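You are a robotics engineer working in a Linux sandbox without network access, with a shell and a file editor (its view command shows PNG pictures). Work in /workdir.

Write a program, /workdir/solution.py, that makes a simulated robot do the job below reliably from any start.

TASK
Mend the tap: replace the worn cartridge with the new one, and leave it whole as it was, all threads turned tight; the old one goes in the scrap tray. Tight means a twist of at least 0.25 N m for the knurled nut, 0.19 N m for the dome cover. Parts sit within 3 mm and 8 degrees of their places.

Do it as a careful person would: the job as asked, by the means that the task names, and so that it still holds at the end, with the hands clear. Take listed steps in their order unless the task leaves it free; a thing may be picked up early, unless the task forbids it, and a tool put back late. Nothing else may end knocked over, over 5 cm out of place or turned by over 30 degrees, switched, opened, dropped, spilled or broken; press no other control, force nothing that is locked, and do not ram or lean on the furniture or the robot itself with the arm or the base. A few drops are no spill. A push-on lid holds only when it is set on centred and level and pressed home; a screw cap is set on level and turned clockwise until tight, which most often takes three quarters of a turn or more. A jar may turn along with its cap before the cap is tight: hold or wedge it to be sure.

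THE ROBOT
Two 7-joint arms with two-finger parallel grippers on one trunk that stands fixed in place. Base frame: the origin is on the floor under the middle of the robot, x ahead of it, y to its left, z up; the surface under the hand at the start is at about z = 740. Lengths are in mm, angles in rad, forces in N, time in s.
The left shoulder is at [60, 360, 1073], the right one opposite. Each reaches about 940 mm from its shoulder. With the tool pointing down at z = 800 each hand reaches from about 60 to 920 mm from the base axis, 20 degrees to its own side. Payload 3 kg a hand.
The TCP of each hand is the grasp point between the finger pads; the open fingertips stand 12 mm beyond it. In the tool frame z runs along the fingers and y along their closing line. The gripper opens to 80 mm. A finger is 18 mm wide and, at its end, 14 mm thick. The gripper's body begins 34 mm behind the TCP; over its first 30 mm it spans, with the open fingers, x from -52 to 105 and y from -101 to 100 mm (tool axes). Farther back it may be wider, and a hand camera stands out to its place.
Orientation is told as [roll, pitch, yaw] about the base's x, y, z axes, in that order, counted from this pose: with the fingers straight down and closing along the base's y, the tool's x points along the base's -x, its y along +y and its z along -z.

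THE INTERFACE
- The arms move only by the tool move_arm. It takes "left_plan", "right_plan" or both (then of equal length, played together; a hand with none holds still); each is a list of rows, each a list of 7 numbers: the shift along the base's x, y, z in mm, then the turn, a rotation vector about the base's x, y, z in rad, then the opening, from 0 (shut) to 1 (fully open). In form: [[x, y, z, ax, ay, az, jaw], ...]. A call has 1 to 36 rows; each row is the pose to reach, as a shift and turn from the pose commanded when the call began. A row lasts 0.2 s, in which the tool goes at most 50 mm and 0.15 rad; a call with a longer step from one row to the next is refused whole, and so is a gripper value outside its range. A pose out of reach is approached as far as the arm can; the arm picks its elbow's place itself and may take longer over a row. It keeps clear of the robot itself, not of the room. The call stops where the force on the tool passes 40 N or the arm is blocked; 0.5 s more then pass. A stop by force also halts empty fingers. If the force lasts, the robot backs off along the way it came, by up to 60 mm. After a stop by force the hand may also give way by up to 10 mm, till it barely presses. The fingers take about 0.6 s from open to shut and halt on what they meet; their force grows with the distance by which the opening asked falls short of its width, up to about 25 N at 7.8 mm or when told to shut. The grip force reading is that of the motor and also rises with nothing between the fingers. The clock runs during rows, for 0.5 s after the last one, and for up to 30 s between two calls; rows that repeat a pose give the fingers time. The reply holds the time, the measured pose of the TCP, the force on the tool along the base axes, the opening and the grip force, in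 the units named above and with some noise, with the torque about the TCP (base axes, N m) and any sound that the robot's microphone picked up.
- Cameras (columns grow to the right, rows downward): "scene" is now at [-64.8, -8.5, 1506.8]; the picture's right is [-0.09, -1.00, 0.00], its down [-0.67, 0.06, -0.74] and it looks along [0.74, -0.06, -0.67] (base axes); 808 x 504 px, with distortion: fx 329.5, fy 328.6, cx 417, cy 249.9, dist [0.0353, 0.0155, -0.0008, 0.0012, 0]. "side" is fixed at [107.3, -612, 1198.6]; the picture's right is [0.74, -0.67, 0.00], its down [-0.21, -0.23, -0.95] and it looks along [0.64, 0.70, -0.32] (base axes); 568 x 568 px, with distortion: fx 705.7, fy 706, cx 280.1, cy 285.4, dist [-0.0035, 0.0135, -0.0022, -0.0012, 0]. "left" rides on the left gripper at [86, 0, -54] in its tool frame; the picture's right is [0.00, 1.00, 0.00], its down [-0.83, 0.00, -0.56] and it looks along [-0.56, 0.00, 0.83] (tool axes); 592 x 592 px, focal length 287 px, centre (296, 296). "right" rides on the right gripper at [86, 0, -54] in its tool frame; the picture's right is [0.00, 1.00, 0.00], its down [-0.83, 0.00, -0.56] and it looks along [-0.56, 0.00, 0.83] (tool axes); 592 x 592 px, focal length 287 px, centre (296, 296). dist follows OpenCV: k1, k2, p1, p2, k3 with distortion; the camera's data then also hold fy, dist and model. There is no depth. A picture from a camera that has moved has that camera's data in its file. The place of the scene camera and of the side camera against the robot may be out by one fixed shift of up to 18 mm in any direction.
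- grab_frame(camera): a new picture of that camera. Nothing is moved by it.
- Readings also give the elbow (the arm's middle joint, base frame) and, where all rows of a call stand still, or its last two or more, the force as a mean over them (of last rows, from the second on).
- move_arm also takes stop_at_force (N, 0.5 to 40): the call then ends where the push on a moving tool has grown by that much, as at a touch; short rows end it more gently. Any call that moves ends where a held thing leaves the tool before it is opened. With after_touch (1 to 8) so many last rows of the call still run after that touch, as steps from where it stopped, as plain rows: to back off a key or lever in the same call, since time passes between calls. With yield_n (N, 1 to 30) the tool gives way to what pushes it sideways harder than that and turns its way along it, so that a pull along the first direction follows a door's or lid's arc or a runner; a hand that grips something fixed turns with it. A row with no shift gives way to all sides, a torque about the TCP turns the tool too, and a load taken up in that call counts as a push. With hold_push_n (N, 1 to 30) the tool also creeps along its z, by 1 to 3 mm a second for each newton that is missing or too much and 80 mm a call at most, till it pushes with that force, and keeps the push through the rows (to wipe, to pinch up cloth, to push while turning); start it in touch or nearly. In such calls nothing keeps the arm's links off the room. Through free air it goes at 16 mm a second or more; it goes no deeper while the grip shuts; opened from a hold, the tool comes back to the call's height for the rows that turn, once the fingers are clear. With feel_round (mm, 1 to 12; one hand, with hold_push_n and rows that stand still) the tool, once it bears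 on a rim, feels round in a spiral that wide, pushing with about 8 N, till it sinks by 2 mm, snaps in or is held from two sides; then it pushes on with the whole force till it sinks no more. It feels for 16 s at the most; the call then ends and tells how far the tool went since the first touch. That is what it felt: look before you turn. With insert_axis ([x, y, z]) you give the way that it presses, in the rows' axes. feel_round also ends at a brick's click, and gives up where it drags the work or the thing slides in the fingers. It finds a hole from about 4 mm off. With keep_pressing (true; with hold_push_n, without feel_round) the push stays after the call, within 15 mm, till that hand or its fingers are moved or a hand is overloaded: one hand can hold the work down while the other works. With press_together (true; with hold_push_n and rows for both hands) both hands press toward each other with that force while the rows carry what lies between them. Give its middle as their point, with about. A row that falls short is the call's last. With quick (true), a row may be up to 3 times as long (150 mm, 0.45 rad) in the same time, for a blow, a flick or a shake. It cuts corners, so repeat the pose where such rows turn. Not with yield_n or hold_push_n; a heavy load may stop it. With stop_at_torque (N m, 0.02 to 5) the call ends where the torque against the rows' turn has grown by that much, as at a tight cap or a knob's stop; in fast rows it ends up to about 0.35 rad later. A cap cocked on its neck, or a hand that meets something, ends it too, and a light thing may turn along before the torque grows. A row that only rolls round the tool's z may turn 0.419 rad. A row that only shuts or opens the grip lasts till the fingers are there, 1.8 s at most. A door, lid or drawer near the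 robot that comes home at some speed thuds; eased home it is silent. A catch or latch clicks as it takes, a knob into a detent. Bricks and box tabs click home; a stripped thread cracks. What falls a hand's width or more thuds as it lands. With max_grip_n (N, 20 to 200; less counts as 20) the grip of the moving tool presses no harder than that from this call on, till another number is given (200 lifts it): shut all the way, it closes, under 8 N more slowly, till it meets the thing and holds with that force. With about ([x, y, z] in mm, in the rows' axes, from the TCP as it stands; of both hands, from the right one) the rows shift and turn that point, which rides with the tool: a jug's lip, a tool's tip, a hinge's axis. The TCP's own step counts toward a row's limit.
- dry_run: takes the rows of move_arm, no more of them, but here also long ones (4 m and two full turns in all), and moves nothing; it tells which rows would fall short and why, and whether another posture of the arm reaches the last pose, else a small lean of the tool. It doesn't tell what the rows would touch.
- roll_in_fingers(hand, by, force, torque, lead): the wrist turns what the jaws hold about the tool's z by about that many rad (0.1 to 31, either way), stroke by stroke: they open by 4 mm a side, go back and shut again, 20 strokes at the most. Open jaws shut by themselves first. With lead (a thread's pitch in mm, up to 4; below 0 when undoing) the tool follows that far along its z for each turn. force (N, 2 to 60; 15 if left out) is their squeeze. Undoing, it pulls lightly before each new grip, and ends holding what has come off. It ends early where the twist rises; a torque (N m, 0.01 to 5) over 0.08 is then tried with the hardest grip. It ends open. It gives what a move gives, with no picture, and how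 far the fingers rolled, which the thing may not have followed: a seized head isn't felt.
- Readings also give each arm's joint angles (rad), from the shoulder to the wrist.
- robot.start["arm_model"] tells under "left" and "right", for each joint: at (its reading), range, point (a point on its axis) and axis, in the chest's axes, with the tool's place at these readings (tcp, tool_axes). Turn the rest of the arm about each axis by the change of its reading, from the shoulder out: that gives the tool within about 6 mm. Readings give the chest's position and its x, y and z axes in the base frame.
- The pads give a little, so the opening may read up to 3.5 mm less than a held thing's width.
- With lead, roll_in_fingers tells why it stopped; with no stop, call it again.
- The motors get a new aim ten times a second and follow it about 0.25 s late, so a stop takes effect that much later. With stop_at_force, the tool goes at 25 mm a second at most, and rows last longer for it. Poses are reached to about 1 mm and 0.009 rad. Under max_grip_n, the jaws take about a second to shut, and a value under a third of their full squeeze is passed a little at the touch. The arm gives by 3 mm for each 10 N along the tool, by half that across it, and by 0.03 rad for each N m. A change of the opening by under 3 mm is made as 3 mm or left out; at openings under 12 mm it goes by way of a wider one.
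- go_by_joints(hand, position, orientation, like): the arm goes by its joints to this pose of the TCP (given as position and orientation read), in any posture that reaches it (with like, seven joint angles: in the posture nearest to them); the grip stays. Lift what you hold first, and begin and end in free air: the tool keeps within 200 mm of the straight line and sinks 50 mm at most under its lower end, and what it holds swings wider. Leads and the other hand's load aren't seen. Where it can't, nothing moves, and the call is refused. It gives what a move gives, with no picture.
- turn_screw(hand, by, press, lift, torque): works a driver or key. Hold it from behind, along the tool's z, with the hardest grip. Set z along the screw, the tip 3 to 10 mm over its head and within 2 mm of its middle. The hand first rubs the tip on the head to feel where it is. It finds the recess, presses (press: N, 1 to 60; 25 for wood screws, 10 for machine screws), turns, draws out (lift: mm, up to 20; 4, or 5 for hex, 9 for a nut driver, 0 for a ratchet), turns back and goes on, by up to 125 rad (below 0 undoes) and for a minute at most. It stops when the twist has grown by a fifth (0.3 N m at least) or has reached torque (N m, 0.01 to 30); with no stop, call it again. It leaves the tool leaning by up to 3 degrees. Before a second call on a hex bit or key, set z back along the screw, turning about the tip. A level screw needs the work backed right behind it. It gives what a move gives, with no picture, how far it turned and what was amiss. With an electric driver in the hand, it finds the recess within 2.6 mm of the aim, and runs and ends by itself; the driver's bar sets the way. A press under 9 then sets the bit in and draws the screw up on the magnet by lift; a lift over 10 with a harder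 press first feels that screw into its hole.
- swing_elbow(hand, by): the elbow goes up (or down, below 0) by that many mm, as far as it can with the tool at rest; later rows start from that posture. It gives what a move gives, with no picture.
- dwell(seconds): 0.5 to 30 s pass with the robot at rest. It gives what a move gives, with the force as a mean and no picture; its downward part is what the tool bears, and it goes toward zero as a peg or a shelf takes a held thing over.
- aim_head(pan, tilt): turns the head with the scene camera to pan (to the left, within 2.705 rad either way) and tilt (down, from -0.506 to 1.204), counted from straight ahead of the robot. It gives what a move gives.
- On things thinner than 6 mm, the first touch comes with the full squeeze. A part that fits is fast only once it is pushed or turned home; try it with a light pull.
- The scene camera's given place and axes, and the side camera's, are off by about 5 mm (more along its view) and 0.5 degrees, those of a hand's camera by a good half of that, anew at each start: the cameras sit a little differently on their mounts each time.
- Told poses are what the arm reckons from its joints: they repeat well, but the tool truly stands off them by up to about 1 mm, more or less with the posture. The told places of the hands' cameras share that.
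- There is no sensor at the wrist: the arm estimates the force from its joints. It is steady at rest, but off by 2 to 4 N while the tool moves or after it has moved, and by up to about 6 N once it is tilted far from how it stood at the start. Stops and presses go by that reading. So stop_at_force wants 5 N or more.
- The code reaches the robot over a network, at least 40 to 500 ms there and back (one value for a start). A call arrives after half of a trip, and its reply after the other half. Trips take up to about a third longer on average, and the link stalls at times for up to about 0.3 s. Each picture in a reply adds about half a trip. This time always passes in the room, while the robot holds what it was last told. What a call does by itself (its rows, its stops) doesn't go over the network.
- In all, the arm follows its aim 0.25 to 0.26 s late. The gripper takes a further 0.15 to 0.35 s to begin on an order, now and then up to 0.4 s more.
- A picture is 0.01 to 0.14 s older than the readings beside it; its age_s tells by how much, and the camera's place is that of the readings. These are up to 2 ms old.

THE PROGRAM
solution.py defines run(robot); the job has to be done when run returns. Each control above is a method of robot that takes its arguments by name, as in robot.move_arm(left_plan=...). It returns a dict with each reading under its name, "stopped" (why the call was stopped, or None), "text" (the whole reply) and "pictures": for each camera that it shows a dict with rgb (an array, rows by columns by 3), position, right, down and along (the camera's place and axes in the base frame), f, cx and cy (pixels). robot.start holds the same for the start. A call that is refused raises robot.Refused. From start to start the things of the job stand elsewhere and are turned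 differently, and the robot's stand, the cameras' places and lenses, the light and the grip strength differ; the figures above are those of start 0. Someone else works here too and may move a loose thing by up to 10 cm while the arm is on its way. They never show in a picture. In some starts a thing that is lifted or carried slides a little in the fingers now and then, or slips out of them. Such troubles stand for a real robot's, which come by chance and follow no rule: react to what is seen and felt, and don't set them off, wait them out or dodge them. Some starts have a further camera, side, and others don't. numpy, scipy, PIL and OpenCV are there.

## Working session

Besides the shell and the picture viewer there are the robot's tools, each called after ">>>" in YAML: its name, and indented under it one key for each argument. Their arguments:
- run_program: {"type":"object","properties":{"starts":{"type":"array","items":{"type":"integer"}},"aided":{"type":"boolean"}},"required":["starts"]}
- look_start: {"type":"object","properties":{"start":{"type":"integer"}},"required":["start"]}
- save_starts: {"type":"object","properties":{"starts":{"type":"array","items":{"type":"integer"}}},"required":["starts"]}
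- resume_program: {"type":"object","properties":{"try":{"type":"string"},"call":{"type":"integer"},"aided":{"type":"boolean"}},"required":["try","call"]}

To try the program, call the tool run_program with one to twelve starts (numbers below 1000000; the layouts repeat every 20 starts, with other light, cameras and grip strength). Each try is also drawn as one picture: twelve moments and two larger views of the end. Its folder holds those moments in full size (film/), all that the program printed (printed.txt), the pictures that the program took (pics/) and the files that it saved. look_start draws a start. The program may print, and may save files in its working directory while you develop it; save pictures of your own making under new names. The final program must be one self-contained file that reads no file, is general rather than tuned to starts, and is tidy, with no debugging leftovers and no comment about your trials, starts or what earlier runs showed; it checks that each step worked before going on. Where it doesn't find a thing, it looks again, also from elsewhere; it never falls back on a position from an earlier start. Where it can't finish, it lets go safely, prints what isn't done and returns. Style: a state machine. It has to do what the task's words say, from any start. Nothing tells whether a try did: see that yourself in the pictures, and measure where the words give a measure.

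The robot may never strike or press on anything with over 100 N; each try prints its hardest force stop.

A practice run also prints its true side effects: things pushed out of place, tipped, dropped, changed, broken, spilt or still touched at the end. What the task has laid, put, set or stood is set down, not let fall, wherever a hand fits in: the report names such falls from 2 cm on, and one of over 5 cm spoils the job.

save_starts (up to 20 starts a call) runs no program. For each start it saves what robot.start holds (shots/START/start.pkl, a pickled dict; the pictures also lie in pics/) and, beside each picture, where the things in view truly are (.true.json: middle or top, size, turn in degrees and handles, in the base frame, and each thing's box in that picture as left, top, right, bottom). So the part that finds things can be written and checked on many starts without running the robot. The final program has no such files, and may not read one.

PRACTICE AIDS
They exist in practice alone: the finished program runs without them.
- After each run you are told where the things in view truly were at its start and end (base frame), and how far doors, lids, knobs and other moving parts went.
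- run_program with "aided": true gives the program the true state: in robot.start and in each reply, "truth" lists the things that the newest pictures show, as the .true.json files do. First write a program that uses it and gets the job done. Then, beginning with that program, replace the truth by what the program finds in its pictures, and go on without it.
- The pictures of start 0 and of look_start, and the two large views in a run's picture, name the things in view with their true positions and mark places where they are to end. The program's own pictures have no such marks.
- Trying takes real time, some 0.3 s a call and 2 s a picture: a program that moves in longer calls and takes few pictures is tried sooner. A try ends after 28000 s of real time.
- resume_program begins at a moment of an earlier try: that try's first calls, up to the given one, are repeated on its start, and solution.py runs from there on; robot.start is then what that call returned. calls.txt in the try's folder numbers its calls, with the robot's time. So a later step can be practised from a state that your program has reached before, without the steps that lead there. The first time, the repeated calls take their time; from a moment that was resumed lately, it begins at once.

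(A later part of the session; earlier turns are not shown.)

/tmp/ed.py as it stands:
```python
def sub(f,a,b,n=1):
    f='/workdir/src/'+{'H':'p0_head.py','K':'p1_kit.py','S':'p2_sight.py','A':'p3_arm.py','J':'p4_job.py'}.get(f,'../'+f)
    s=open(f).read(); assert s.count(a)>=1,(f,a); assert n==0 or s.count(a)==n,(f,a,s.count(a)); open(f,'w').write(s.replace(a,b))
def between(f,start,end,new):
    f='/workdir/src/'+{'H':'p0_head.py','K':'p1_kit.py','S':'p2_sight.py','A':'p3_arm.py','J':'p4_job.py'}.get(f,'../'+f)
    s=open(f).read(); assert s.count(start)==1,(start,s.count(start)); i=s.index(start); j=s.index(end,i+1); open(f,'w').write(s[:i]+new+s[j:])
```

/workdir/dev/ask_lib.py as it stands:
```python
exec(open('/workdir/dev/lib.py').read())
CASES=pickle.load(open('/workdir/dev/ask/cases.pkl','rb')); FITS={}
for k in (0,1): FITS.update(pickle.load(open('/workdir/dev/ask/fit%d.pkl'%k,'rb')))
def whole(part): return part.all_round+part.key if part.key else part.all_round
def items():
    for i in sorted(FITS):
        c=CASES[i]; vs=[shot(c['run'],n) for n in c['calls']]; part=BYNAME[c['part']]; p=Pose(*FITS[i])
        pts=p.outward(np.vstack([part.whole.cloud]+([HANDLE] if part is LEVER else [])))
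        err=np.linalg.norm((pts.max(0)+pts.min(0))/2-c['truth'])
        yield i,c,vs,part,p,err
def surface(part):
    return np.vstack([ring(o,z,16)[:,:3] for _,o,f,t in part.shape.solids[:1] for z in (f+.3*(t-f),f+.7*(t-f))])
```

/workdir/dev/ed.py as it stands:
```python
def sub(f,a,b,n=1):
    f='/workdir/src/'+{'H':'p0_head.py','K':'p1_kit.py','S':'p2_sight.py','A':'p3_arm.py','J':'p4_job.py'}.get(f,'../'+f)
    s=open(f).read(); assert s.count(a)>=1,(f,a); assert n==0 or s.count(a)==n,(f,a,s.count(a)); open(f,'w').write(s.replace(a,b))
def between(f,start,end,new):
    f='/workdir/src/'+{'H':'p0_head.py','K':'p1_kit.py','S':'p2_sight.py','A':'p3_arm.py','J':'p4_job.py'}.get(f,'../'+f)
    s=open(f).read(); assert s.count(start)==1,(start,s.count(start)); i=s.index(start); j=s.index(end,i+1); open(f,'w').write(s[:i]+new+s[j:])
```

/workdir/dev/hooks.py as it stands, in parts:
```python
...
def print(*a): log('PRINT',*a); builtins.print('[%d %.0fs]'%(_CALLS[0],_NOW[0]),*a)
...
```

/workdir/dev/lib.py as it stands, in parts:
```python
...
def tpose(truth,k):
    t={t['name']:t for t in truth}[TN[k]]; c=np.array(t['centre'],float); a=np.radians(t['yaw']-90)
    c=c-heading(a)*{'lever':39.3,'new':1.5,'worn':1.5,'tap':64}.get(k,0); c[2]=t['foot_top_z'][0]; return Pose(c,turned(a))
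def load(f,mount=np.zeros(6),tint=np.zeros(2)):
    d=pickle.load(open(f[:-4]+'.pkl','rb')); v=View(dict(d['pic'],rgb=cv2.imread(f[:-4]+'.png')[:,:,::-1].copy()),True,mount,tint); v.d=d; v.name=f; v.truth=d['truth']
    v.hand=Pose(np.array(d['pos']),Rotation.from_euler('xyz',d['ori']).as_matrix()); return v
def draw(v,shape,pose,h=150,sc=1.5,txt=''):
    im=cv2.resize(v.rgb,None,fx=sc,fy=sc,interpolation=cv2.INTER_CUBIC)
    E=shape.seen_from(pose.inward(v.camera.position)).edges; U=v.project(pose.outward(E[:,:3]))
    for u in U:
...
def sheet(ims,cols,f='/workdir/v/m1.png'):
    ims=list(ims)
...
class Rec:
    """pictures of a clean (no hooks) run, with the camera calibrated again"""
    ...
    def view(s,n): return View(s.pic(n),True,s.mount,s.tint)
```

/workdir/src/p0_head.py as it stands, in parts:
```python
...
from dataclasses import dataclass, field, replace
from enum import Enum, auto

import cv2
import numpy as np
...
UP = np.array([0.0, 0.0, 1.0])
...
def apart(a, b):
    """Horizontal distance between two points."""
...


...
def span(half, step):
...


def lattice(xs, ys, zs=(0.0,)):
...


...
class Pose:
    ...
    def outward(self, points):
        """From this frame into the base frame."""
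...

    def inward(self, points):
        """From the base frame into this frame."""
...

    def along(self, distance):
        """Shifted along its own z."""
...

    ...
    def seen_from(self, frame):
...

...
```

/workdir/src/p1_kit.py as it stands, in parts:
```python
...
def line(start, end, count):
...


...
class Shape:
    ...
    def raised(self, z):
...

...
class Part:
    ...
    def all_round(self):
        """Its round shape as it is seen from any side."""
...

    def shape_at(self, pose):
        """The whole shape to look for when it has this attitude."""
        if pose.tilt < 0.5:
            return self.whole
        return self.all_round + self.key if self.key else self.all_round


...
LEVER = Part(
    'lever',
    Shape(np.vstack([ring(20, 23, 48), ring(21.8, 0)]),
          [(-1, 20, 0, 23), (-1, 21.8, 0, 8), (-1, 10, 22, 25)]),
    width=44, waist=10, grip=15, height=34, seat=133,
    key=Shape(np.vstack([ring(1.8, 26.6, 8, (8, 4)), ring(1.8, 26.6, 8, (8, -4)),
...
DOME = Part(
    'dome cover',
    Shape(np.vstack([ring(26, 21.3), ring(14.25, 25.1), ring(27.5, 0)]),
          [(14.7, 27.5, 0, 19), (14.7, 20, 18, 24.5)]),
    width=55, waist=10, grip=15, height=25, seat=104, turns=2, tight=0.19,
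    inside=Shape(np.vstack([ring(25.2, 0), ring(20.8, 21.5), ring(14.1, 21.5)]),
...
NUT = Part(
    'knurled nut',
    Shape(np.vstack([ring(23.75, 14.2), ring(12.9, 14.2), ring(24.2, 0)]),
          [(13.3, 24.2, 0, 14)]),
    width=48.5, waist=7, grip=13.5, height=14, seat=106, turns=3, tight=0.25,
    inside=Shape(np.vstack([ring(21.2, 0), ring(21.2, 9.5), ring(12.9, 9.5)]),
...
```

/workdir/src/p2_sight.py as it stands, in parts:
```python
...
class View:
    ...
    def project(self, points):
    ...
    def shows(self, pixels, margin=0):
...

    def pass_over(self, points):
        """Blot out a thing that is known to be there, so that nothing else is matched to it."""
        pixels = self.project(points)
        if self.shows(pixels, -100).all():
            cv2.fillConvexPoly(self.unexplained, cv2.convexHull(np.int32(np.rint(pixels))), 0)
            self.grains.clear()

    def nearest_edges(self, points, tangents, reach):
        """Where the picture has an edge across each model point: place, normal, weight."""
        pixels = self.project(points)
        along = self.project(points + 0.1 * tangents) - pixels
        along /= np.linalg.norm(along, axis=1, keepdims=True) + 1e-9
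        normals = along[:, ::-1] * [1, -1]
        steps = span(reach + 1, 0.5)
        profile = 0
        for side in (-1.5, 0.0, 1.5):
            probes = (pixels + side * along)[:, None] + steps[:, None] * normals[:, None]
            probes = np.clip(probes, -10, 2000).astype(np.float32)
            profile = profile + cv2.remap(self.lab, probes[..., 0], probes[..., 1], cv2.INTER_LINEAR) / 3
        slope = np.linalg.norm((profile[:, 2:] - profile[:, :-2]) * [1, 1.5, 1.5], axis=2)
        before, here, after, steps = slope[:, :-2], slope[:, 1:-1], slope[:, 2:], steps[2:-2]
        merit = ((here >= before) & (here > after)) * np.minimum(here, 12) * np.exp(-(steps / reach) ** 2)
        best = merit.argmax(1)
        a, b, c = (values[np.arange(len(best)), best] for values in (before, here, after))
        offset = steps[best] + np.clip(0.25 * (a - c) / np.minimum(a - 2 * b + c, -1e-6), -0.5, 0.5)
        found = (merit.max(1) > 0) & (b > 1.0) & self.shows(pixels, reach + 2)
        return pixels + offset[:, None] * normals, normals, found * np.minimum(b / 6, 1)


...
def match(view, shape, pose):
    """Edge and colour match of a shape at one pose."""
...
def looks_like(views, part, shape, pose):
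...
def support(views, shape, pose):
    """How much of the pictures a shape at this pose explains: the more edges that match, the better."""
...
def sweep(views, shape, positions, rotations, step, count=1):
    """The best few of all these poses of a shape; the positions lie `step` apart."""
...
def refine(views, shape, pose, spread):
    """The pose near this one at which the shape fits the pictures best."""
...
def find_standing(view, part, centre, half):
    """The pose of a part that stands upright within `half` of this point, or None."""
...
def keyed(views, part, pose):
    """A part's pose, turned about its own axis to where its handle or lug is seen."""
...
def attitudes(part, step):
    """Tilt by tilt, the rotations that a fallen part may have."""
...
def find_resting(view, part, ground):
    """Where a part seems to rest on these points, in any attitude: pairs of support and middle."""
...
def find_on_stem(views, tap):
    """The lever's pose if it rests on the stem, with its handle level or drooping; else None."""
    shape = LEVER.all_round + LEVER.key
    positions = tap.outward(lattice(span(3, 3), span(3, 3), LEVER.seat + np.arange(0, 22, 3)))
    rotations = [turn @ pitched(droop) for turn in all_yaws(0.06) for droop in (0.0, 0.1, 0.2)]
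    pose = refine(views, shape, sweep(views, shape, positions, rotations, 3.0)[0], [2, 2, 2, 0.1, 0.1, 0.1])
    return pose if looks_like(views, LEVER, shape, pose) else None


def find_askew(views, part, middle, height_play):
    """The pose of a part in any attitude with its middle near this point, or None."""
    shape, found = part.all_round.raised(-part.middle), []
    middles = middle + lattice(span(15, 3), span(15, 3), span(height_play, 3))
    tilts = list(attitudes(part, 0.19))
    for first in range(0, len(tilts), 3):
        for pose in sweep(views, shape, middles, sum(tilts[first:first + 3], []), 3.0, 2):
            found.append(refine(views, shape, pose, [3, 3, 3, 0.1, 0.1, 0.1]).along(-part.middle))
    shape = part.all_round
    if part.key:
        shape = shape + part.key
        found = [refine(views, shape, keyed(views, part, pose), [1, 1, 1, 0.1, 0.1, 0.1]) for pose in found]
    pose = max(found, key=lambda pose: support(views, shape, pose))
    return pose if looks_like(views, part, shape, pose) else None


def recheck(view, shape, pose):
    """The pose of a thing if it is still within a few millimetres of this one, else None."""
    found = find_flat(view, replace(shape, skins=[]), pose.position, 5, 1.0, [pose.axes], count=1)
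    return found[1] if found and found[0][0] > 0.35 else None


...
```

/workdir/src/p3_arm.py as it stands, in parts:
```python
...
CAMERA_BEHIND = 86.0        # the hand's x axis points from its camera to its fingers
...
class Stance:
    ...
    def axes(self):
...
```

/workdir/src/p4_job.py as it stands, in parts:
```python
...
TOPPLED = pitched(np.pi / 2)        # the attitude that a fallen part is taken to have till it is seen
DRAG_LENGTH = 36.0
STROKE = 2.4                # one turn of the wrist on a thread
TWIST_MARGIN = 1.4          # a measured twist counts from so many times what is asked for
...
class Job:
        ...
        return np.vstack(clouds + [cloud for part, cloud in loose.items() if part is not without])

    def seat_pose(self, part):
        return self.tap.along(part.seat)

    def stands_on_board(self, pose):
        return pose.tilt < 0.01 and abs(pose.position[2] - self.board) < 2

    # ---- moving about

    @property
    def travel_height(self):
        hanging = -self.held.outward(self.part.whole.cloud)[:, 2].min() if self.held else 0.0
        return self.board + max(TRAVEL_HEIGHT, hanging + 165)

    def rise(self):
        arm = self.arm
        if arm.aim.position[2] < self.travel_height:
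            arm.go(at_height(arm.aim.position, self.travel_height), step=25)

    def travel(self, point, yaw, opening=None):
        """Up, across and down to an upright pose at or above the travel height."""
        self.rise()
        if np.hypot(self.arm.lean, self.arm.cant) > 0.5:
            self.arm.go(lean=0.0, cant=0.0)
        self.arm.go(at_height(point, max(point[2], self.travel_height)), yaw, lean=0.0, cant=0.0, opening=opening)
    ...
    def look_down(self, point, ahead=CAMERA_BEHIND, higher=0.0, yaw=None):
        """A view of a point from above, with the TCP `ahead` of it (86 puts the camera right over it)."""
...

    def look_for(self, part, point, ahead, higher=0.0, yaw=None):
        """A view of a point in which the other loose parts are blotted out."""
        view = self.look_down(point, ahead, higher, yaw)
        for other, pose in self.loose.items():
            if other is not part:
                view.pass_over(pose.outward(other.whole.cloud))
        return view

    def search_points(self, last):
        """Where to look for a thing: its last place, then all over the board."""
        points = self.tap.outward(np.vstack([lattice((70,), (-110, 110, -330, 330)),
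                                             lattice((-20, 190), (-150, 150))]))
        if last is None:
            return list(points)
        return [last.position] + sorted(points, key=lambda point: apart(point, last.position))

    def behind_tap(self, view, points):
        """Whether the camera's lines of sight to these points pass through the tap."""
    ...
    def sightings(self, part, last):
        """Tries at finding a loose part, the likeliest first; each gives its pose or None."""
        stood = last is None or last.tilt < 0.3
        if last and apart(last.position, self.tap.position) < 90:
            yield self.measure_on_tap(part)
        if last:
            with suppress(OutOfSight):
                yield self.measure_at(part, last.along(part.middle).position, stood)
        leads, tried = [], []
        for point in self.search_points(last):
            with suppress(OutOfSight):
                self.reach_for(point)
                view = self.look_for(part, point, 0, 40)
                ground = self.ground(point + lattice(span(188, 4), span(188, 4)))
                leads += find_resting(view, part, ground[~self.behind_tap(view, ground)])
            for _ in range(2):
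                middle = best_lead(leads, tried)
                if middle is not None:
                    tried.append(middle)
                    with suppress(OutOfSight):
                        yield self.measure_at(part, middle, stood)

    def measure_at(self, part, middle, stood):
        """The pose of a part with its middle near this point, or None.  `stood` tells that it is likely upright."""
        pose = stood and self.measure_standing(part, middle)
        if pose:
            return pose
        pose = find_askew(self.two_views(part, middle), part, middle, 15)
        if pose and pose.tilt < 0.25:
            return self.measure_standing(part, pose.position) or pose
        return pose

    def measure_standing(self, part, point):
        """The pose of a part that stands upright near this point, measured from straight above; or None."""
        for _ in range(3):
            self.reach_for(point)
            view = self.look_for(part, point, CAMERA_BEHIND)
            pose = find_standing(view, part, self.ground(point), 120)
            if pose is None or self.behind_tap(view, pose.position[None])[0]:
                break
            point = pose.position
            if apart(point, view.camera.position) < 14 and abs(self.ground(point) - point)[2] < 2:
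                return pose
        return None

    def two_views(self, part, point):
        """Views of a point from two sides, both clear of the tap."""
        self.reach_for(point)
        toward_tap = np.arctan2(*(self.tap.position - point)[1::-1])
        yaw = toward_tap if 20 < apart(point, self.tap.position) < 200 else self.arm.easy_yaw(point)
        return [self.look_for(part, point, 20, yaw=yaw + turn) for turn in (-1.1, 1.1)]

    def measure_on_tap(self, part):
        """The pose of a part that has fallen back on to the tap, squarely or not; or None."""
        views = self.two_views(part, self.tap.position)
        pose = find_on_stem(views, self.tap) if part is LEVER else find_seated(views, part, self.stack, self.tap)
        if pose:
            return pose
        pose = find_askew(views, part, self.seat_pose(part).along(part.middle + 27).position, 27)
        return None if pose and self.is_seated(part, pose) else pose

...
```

View /workdir/v/m1.png

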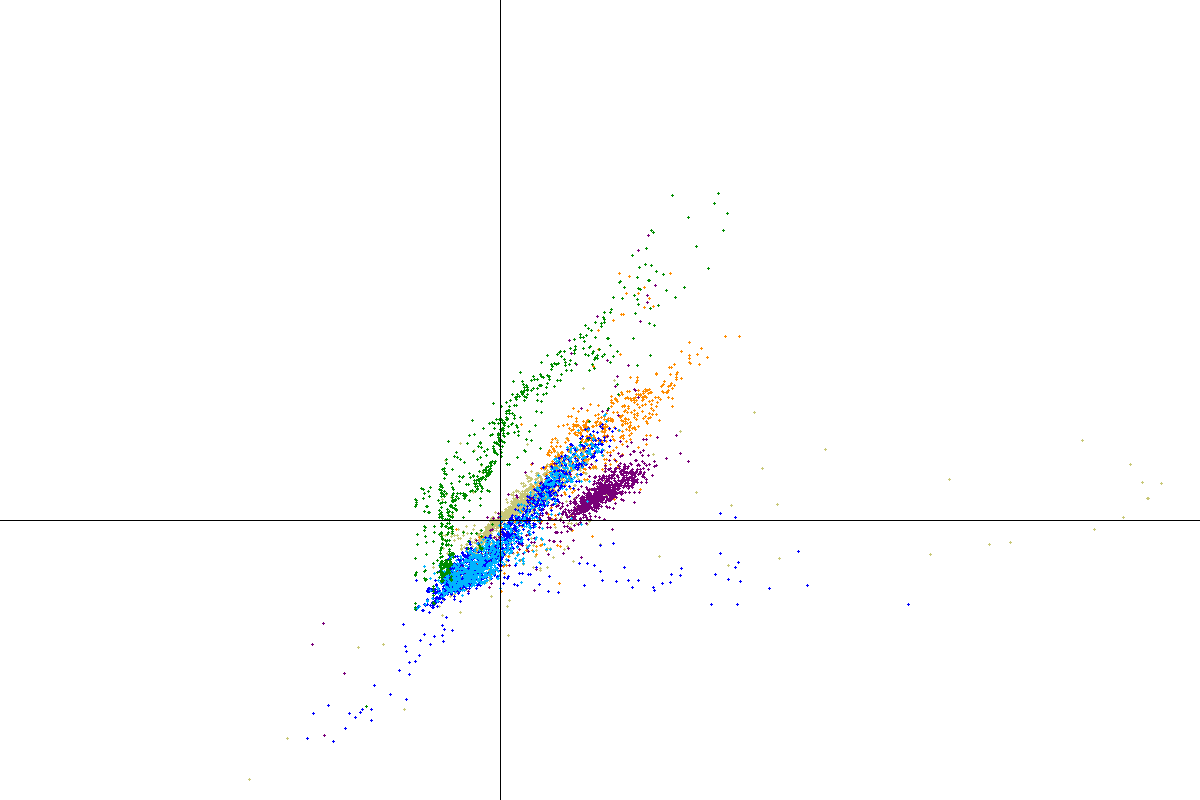

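```bash
cd /workdir; cat > /tmp/a.py <<'E'
exec(open('/workdir/dev/lib.py').read())
for n in range(20):
    T={}
    for f in glob.glob('/workdir/shots/%d/pics/*.true.json'%n):
        j=json.load(open(f))
        for t in (j if isinstance(j,list) else j.get('things',j)):
            if 'centre' in t: T[t['name']]=t
    tap=tpose(list(T.values()),'tap')
    if n==0: print([(k,t.get('size')) for k,t in T.items()])
    print(n,np.round(tap.position),round(np.degrees(tap.yaw)),[(k[:14],np.round(tap.inward(t['centre'])).astype(int).tolist(),t['size'],t['yaw']) for k,t in T.items() if any(w in k for w in('board','leaf','sheet','instr','card','manual')) and 'cartr' not in k])
E
python /tmp/a.py | cut -c1-600
```

```text
[('new cartridge', [35.0, 38.0, 72.0]), ('dome cover', [55.0, 55.0, 25.0]), ('mixer lever', [44.0, 123.0, 34.0]), ('scrap tray', [130.0, 110.0, 28.0]), ('grey work shorts', None), ('old mixer tap', [200.0, 238.0, 116.0]), ('tap kit board', [880.0, 320.0, 12.0])]
0 [690.  95. 752.] -180 [('tap kit board', [70, 0, -6], [880.0, 320.0, 12.0], -90.0)]
1 [690.  45. 752.] -180 []
2 [640. 145. 752.] -180 [('tap kit board', [70, 0, -6], [880.0, 320.0, 12.0], -90.0)]
3 [640.  95. 752.] -180 [('tap kit board', [70, 0, -6], [880.0, 320.0, 12.0], -90.0), ('tap leaflet', [-208, -153, 121], [420.0, 193.0, 265.0], -89.0)]
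4 [590.  95. 752.] -180 [('tap kit board', [70, 0, -6], [880.0, 320.0, 12.0], -90.0), ('tap leaflet', [-210, -119, 121], [420.0, 193.0, 265.0], -90.0)]
5 [690.  95. 752.] -180 [('tap kit board', [70, 0, -6], [880.0, 320.0, 12.0], -90.0)]
6 [590. 245. 752.] -180 [('tap kit board', [70, 0, -6], [880.0, 320.0, 12.0], -90.0)]
7 [640. 195. 752.] -180 [('tap kit board', [70, 0, -6], [880.0, 320.0, 12.0], -90.0), ('tap leaflet', [-241, -92, 121], [420.0, 193.0, 265.0], -93.0)]
8 [590. 145. 752.] -180 [('tap leaflet', [-254, -98, 121], [420.0, 193.0, 265.0], -90.0)]
9 [690.  95. 752.] -180 [('tap kit board', [70, 0, -6], [880.0, 320.0, 12.0], -90.0)]
10 [640. 245. 752.] -180 [('tap kit board', [70, 0, -6], [880.0, 320.0, 12.0], -90.0)]
11 [590. 195. 752.] -180 [('tap leaflet', [-262, -78, 121], [420.0, 193.0, 265.0], -88.0), ('tap kit board', [70, 0, -6], [880.0, 320.0, 12.0], -90.0)]
12 [640. 195. 752.] -180 [('tap kit board', [70, 0, -6], [880.0, 320.0, 12.0], -90.0)]
13 [640.  45. 752.] -180 [('tap leaflet', [-245, -109, 121], [420.0, 193.0, 265.0], -88.0), ('tap kit board', [70, 0, -6], [880.0, 320.0, 12.0], -90.0)]
14 [690. 245. 752.] -180 [('tap kit board', [70, 0, -6], [880.0, 320.0, 12.0], -90.0)]
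15 [640.  45. 752.] -180 [('tap kit board', [70, 0, -6], [880.0, 320.0, 12.0], -90.0), ('tap leaflet', [-255, -87, 121], [420.0, 193.0, 265.0], -81.0)]
16 [540.  95. 752.] -180 [('tap leaflet', [-259, -76, 121], [420.0, 193.0, 265.0], -75.0)]
17 [690. 245. 752.] -180 [('tap kit board', [70, 0, -6], [880.0, 320.0, 12.0], -90.0)]
18 [690. 195. 752.] -180 [('tap kit board', [70, 0, -6], [880.0, 320.0, 12.0], -90.0), ('tap leaflet', [-207, -116, 121], [420.0, 193.0, 265.0], -90.0)]
19 [690.  95. 752.] -180 [('tap kit board', [70, 0, -6], [880.0, 320.0, 12.0], -90.0)]
```

```bash
cd /workdir; cp -r src dev/src_052; cat > /tmp/e.py <<'E'
exec(open('/tmp/ed.py').read())
between('S','    def pass_over(self, points):','    def nearest_edges','''    def pass_over(self, shape, pose):
        """Blot out the edges of a thing that is known to be there, so that nothing else is matched to them."""
        edges = shape.seen_from(pose.inward(self.camera.position)).edges
        strokes = self.project(pose.outward(edges[:, None, :3] + edges[:, None, 3:] * [[-2.5], [2.5]]))
        for stroke in strokes[self.shows(strokes, -20).all(1)]:
            cv2.line(self.unexplained, *np.rint(stroke).astype(int).tolist(), 0, 7)
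        self.grains.clear()

''')
between('S','def find_askew(views','def recheck','''def find_askew(views, part, middle, height_play, is_possible):
    """The pose of a part in any possible attitude with its middle near this point, or None."""
    shape, found = part.all_round.raised(-part.middle), []
    middles = middle + lattice(span(15, 3), span(15, 3), span(height_play, 3))
    tilts = list(attitudes(part, 0.19))
    for first in range(0, len(tilts), 3):
        for pose in sweep(views, shape, middles, sum(tilts[first:first + 3], []), 3.0, 2):
            found.append(refine(views, shape, pose, [3, 3, 3, 0.1, 0.1, 0.1]).along(-part.middle))
    shape = part.from_any_side
    if part.key:
        found = [refine(views, shape, keyed(views, part, pose), [1, 1, 1, 0.1, 0.1, 0.1]) for pose in found]
    pose = max(filter(is_possible, found), key=lambda pose: support(views, shape, pose), default=None)
    return pose if pose and looks_like(views, part, shape, pose) else None


''')
sub('S','    shape = LEVER.all_round + LEVER.key\n','    shape = LEVER.from_any_side\n')
sub('K','''    def shape_at(self, pose):
        """The whole shape to look for when it has this attitude."""
        if pose.tilt < 0.5:
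            return self.whole
        return self.all_round + self.key if self.key else self.all_round
''','''    @property
    def from_any_side(self):
        return self.all_round + self.key if self.key else self.all_round

    def shape_at(self, pose):
        """The whole shape to look for when it has this attitude."""
        return self.whole if pose.tilt < 0.5 else self.from_any_side
''')
sub('J','view.pass_over(pose.outward(other.whole.cloud))','view.pass_over(other.from_any_side, pose)')
sub('J','''    # ---- moving about
''','''    def is_possible(self, pose, part):
        """Whether a part can be at this pose: not far behind the board, in another part or sunk in the ground."""
        points, middle = pose.outward(part.whole.cloud), pose.along(part.middle).position
        ground = np.min([self.ground(points + play)[:, 2] for play in lattice((-5, 5), (-5, 5))], axis=0)
        return (self.tap.inward(middle)[0] > -FARTHEST_BEHIND and (ground - points[:, 2]).max() < 10
                and all(np.linalg.norm(middle - place.along(other.middle).position) > 18
                        for other, place in self.loose.items() if other is not part))

    # ---- moving about
''')
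sub('J','''        pose = find_askew(self.two_views(part, middle), part, middle, 15)
''','''        pose = find_askew(self.two_views(part, middle), part, middle + 6 * UP, 18, partial(self.is_possible, part))
''')
sub('J','''        pose = find_askew(views, part, self.seat_pose(part).along(part.middle + 27).position, 27)
''','''        over = self.seat_pose(part).along(part.middle + 27).position
        pose = find_askew(views, part, over, 27, partial(self.is_possible, part))
''')
sub('J','def is_possible(self, pose, part):','def is_possible(self, part, pose):')
sub('H','from enum import Enum, auto\n','from enum import Enum, auto\nfrom functools import partial\n')
sub('J','DRAG_LENGTH = 36.0\n','FARTHEST_BEHIND = 132.0     # from the tap, at which a fallen part is looked for\nDRAG_LENGTH = 36.0\n')
sub('J','''                leads += find_resting(view, part, ground[~self.behind_tap(view, ground)])
''','''                near = self.tap.inward(ground)[:, 0] > -FARTHEST_BEHIND
                leads += find_resting(view, part, ground[near & ~self.behind_tap(view, ground)])
''')
sub('J','''        return [self.look_for(part, point, 20, yaw=yaw + turn) for turn in (-1.1, 1.1)]
''','''        views = [self.look_for(part, point, 20, yaw=yaw + turn) for turn in (-1.1, 1.1)]
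        if apart(*(view.camera.position for view in views)) < 60:       # the hand has had no room to turn
            aside = np.copysign(90, self.tap.inward(point)[1]) * self.tap.axes[:, 1]
            with suppress(OutOfSight):
                views[1] = self.look_for(part, point + aside, 20)
        return views
''')
E
python /tmp/e.py; cat > /tmp/a.py <<'E'
exec(open('/workdir/dev/lib.py').read())
cv2.setNumThreads(1)
r=Rec('052_start107'); j=Job.__new__(Job); j.tap=r.tap; j.board=r.tap.position[2]; j.tray=None; j.loose={}
v=r.view(251)
j.loose[LEVER]=find_standing(v,LEVER,j.ground(np.array([520.,400,0])),120); print(j.loose[LEVER].position)
for n in r.names[22:28]:
    v=r.view(n); v.pass_over(LEVER.from_any_side,j.loose[LEVER]); p=find_standing(v,DOME,j.ground(np.array([610.,440,0])),120); print(n,p and p.position)
    if p: j.loose[DOME]=p
def look(n):
    v=r.view(n)
    for o,p in j.loose.items(): v.pass_over(o.from_any_side,p)
    return v
ims=[]
for n in (255,289):
    v=look(n); g=j.ground(v.camera.outward([0,0,250])+lattice(span(188,4),span(188,4))); g=g[(j.tap.inward(g)[:,0]>-132)&~j.behind_tap(v,g)]
    print(n,[(round(w),np.round(m)) for w,m in find_resting(v,NUT,g)[:5]]); ims.append(v.rgb*v.unexplained[...,None])
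for pair in ((248,251),(275,279),(282,285)):
    vs=[look(n) for n in pair]; p=find_askew(vs,replace(NUT,likeness=-9),np.array([590,410,765.]),18,partial(j.is_possible,NUT))
    print(pair,p.along(NUT.middle).position,np.degrees(p.tilt),[round(match(v,NUT.all_round,p)[0],2) for v in vs])
    ims+=[cv2.resize(draw(v,NUT.all_round,p,h=148,sc=2.5),(592,530)) for v in vs[:1]]
sheet(ims,3)
E
python /tmp/a.py
```

```text
[515.96 412.57 751.86]
162 None
168 None
179 [619.33 434.22 752.03]
182 [618.74 434.79 752.1 ]
185 None
240 None
255 [(32, array([643., 276., 809.])), (31, array([558., 275., 808.])), (31, array([590., 332., 778.])), (28, array([508., 193., 777.])), (28, array([637., 233., 808.]))]
289 [(40, array([646., 276., 809.])), (37, array([652., 236., 807.])), (32, array([616., 152., 808.])), (27, array([595., 425., 776.])), (22, array([598., 332., 777.]))]
(248, 251) [595.31 424.91 774.84] 43.80111680378582 [0.69, 0.28]
(275, 279) [595.41 424.9  775.32] 43.594988653935324 [0.63, 0.34]
(282, 285) [595.23 424.84 775.89] 43.858126810682954 [0.66, 0.33]
```

View /workdir/v/m1.png

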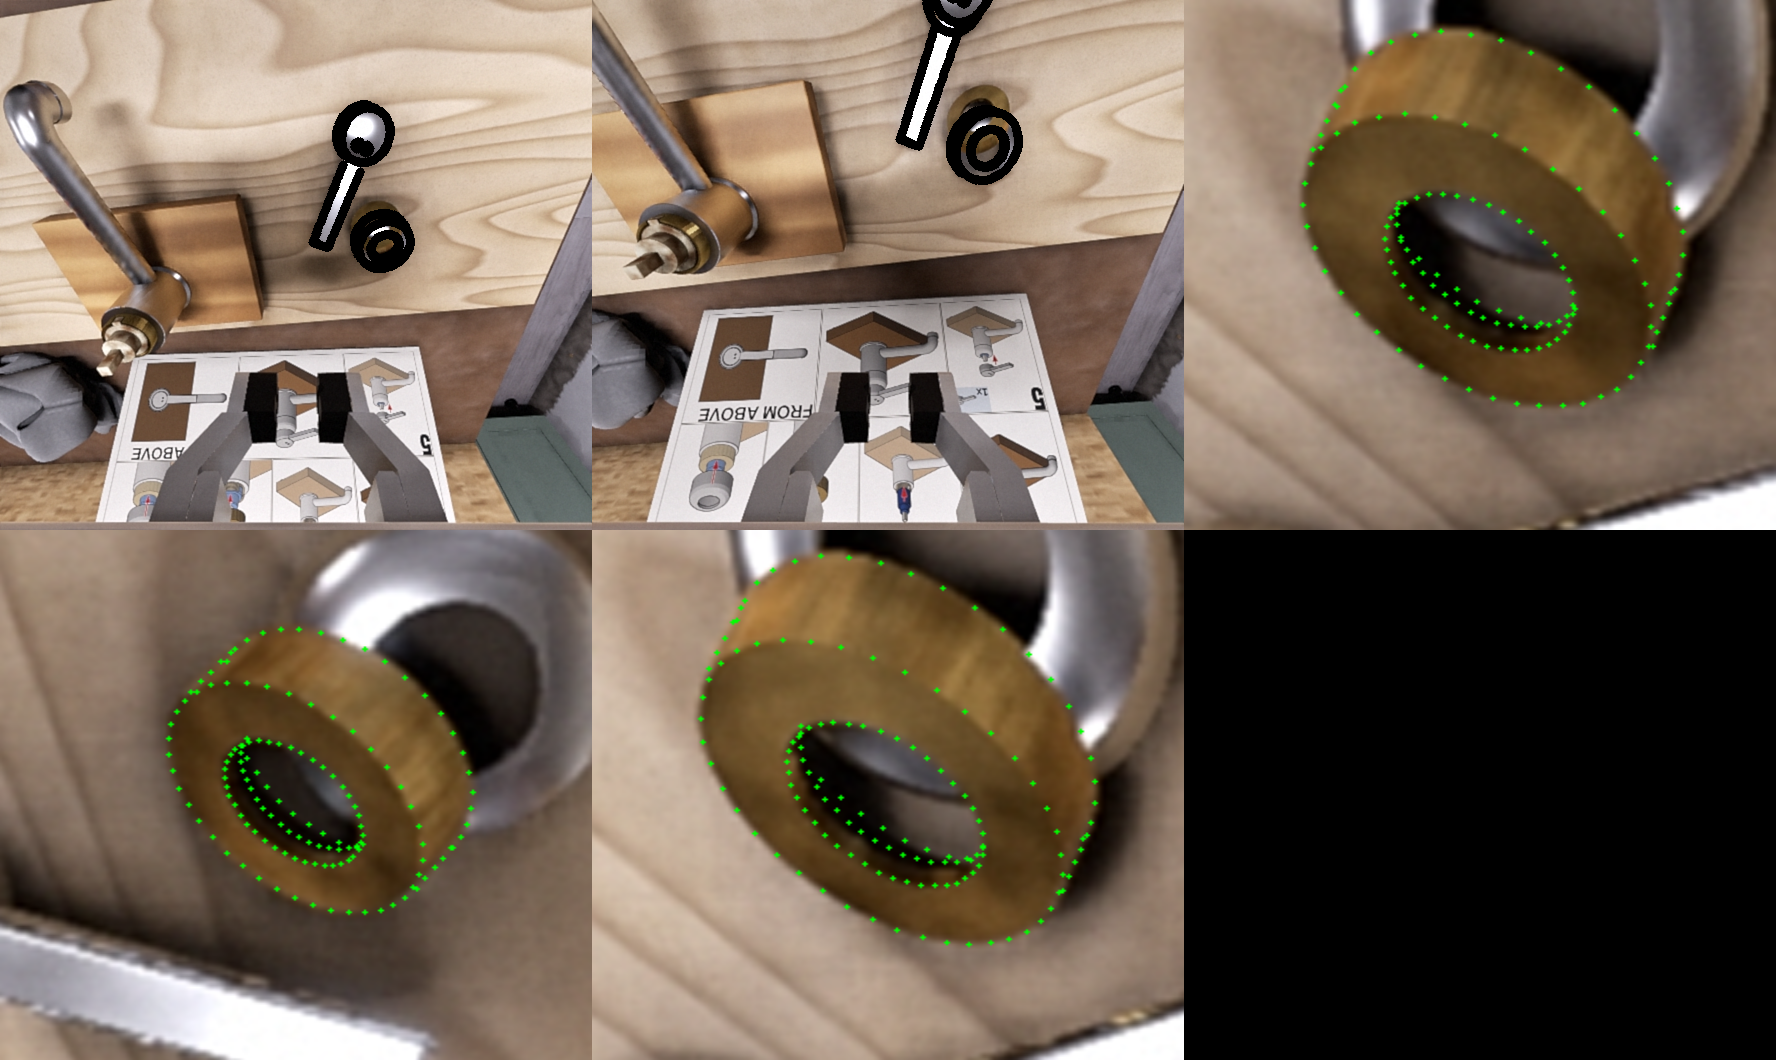

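```bash
cd /workdir; cat > /tmp/e.py <<'E'
exec(open('/tmp/ed.py').read())
between('S','    def pass_over(self, shape, pose):','    def nearest_edges','''    def pass_over(self, points):
        """Blot out a thing that is known to be there, so that nothing else is matched to it."""
        pixels = self.project(points)
        if self.shows(pixels, -100).all():
            cv2.fillConvexPoly(self.unexplained, cv2.convexHull(np.int32(np.rint(pixels))), 0)
            self.grains.clear()

''')
between('J','    def look_for(self, part','    def search_points','')
sub('J','''            view = self.look_for(part, point, CAMERA_BEHIND)
''','''            view = self.look_down(point)
            for other, place in self.loose.items():
                if other is not part:
                    view.pass_over(place.outward(other.whole.cloud))
''')
sub('J','self.look_for(part, point, 0, 40)','self.look_down(point, 0, 40)')
sub('J','self.look_for(part, point, 20, yaw=yaw + turn)','self.look_down(point, 20, yaw=yaw + turn)')
sub('J','self.look_for(part, point + aside, 20)','self.look_down(point + aside, 20)')
sub('J','def two_views(self, part, point)','def two_views(self, point)')
sub('J','self.two_views(part, ','self.two_views(',2)
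between('J','    def is_possible(self, part, pose):','    # ---- moving about','''    def may_lie_at(self, part, middles):
        """Whether a part can have its middle at these points: not far behind the board, and not in another part."""
        possible = self.tap.inward(middles)[..., 0] > -FARTHEST_BEHIND
        for other, place in self.loose.items():
            if other is not part:
                possible &= np.linalg.norm(middles - place.along(other.middle).position, axis=-1) > 20
        return possible

    def is_possible(self, part, pose):
        """Whether a part can lie there, and is not sunk in what is under it."""
        points = pose.outward(part.whole.cloud)
        ground = np.min([self.ground(points + play)[:, 2] for play in lattice((-5, 5), (-5, 5))], axis=0)
        return self.may_lie_at(part, pose.along(part.middle).position) and (ground - points[:, 2]).max() < 10

''')
sub('J','''                near = self.tap.inward(ground)[:, 0] > -FARTHEST_BEHIND
                leads += find_resting(view, part, ground[near & ~self.behind_tap(view, ground)])
''','''                in_question = self.may_lie_at(part, ground + 12 * UP) & ~self.behind_tap(view, ground)
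                leads += find_resting(view, part, ground[in_question])
''')
E
python /tmp/e.py; cat > /tmp/a.py <<'E'
exec(open('/workdir/dev/lib.py').read())
cv2.setNumThreads(1)
r=Rec('052_start107'); j=Job.__new__(Job); j.tap=r.tap; j.board=r.tap.position[2]; j.tray=None; j.loose={}
v=r.view(251)
j.loose[LEVER]=find_standing(v,LEVER,j.ground(np.array([520.,400,0])),120); j.loose[DOME]=Pose(np.array([619,434.5,752.]),np.eye(3))
look=r.view
for n in (255,272,289):
    v=look(n); g=j.ground(v.camera.outward([0,0,250])+lattice(span(188,4),span(188,4))); g=g[j.may_lie_at(NUT,g+12*UP)&~j.behind_tap(v,g)]
    t0=time.time(); print(n,[(round(w),np.round(m)) for w,m in find_resting(v,NUT,g)[:5]],time.time()-t0)
for pair in ((248,251),(275,279),(282,285)):
  for part,mid in ((NUT,[590,410,771.]),(NUT,[516,412,771.]),(NUT,[636,440,771.])):
    vs=[look(n) for n in pair]; p=find_askew(vs,replace(part,likeness=-9),np.array(mid),18,partial(j.is_possible,part))
    print(pair,part.name,mid,p and (p.along(part.middle).position,round(np.degrees(p.tilt)),[round(match(v,part.all_round,p)[0],2) for v in vs]))
E
python /tmp/a.py
```

```text
255 [(62, array([595., 424., 777.])), (32, array([643., 276., 809.])), (31, array([558., 275., 808.])), (31, array([590., 332., 778.])), (28, array([508., 193., 777.]))] 10.149862289428711
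272 [(53, array([596., 429., 772.])), (40, array([650., 307., 778.])), (32, array([562., 238., 807.])), (29, array([576., 334., 774.])), (27, array([648., 265., 809.]))] 7.93286395072937
289 [(66, array([595., 425., 776.])), (40, array([646., 276., 809.])), (37, array([652., 236., 807.])), (32, array([616., 152., 808.])), (22, array([598., 332., 777.]))] 5.369645118713379
(248, 251) knurled nut [590, 410, 771.0] (array([595.33, 424.86, 774.95]), 44, [0.84, 0.77])
(248, 251) knurled nut [516, 412, 771.0] None
(248, 251) knurled nut [636, 440, 771.0] None
(275, 279) knurled nut [590, 410, 771.0] (array([595.42, 424.89, 775.27]), 44, [0.83, 0.79])
(275, 279) knurled nut [516, 412, 771.0] None
(275, 279) knurled nut [636, 440, 771.0] (array([619.12, 440.72, 790.4 ]), 150, [0.46, 0.25])
(282, 285) knurled nut [590, 410, 771.0] (array([595.26, 424.77, 776.16]), 44, [0.78, 0.8])
(282, 285) knurled nut [516, 412, 771.0] None
(282, 285) knurled nut [636, 440, 771.0] None
```

```bash
cd /workdir; cat > /tmp/a.py <<'E'
exec(open('/workdir/dev/ask_lib.py').read())
cv2.setNumThreads(1); k=int(sys.argv[1]); n=0
for i,c,vs,part,p,err in items():
    if err>8 or part not in (NUT,DOME,LEVER) or p.position[2]>830 or i in(316,317,318): continue
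    n+=1
    if n%2!=k: continue
    j=Job.__new__(Job); j.tap=vs[0].tap; j.board=j.tap.position[2]; j.tray=None; j.loose={}
    out=[]
    for o in (NUT,DOME,LEVER):
        q=find_askew(vs,replace(o,likeness=-9),p.along(part.middle).position+6*UP,18,partial(j.is_possible,o))
        out.append((o.name[:4],q and round(np.mean([match(v,o.from_any_side,q)[0] for v in vs]),2),q and round(np.degrees(q.tilt)),q and round(support(vs,o.from_any_side,q))))
    print(i,part.name,round(np.degrees(p.tilt)),out,flush=True)
E
export OMP_NUM_THREADS=1 OPENBLAS_NUM_THREADS=1; python /tmp/a.py 0 & python /tmp/a.py 1; wait
```

```text
243 knurled nut 3 [('knur', np.float64(0.94), 3, 167), ('dome', np.float64(0.44), 158, 56), ('leve', np.float64(0.5), 152, 41)]
245 knurled nut 6 [('knur', np.float64(0.94), 4, 166), ('dome', np.float64(0.47), 157, 68), ('leve', np.float64(0.51), 154, 43)]
256 lever 1 [('knur', np.float64(0.41), 158, 40), ('dome', np.float64(0.38), 23, 22), ('leve', np.float64(0.74), 0, 100)]
263 knurled nut 166 [('knur', np.float64(0.75), 179, 171), ('dome', np.float64(0.57), 143, 103), ('leve', np.float64(0.54), 26, 56)]
265 dome cover 0 [('knur', np.float64(0.64), 13, 84), ('dome', np.float64(0.92), 0, 173), ('leve', np.float64(0.38), 33, 19)]
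264 knurled nut 178 [('knur', np.float64(0.79), 179, 186), ('dome', np.float64(0.55), 159, 98), ('leve', np.float64(0.6), 31, 73)]
267 lever 83 [('knur', np.float64(0.55), 97, 67), ('dome', np.float64(0.53), 106, 56), ('leve', np.float64(0.67), 83, 106)]
300 dome cover 0 [('knur', np.float64(0.76), 12, 119), ('dome', np.float64(0.91), 0, 173), ('leve', np.float64(0.42), 113, 31)]
313 lever 1 [('knur', np.float64(0.34), 48, 12), ('dome', np.float64(0.36), 24, 18), ('leve', np.float64(0.78), 1, 108)]
315 knurled nut 178 [('knur', np.float64(0.82), 178, 198), ('dome', np.float64(0.63), 168, 130), ('leve', np.float64(0.52), 24, 51)]
322 knurled nut 2 [('knur', np.float64(0.92), 2, 163), ('dome', np.float64(0.45), 159, 60), ('leve', np.float64(0.48), 48, 43)]
323 knurled nut 1 [('knur', np.float64(0.95), 3, 171), ('dome', np.float64(0.42), 178, 46), ('leve', np.float64(0.45), 25, 37)]
329 dome cover 1 [('knur', np.float64(0.77), 19, 123), ('dome', np.float64(0.89), 1, 167), ('leve', np.float64(0.44), 9, 32)]
328 dome cover 1 [('knur', np.float64(0.76), 5, 121), ('dome', np.float64(0.88), 1, 164), ('leve', np.float64(0.42), 31, 30)]
```

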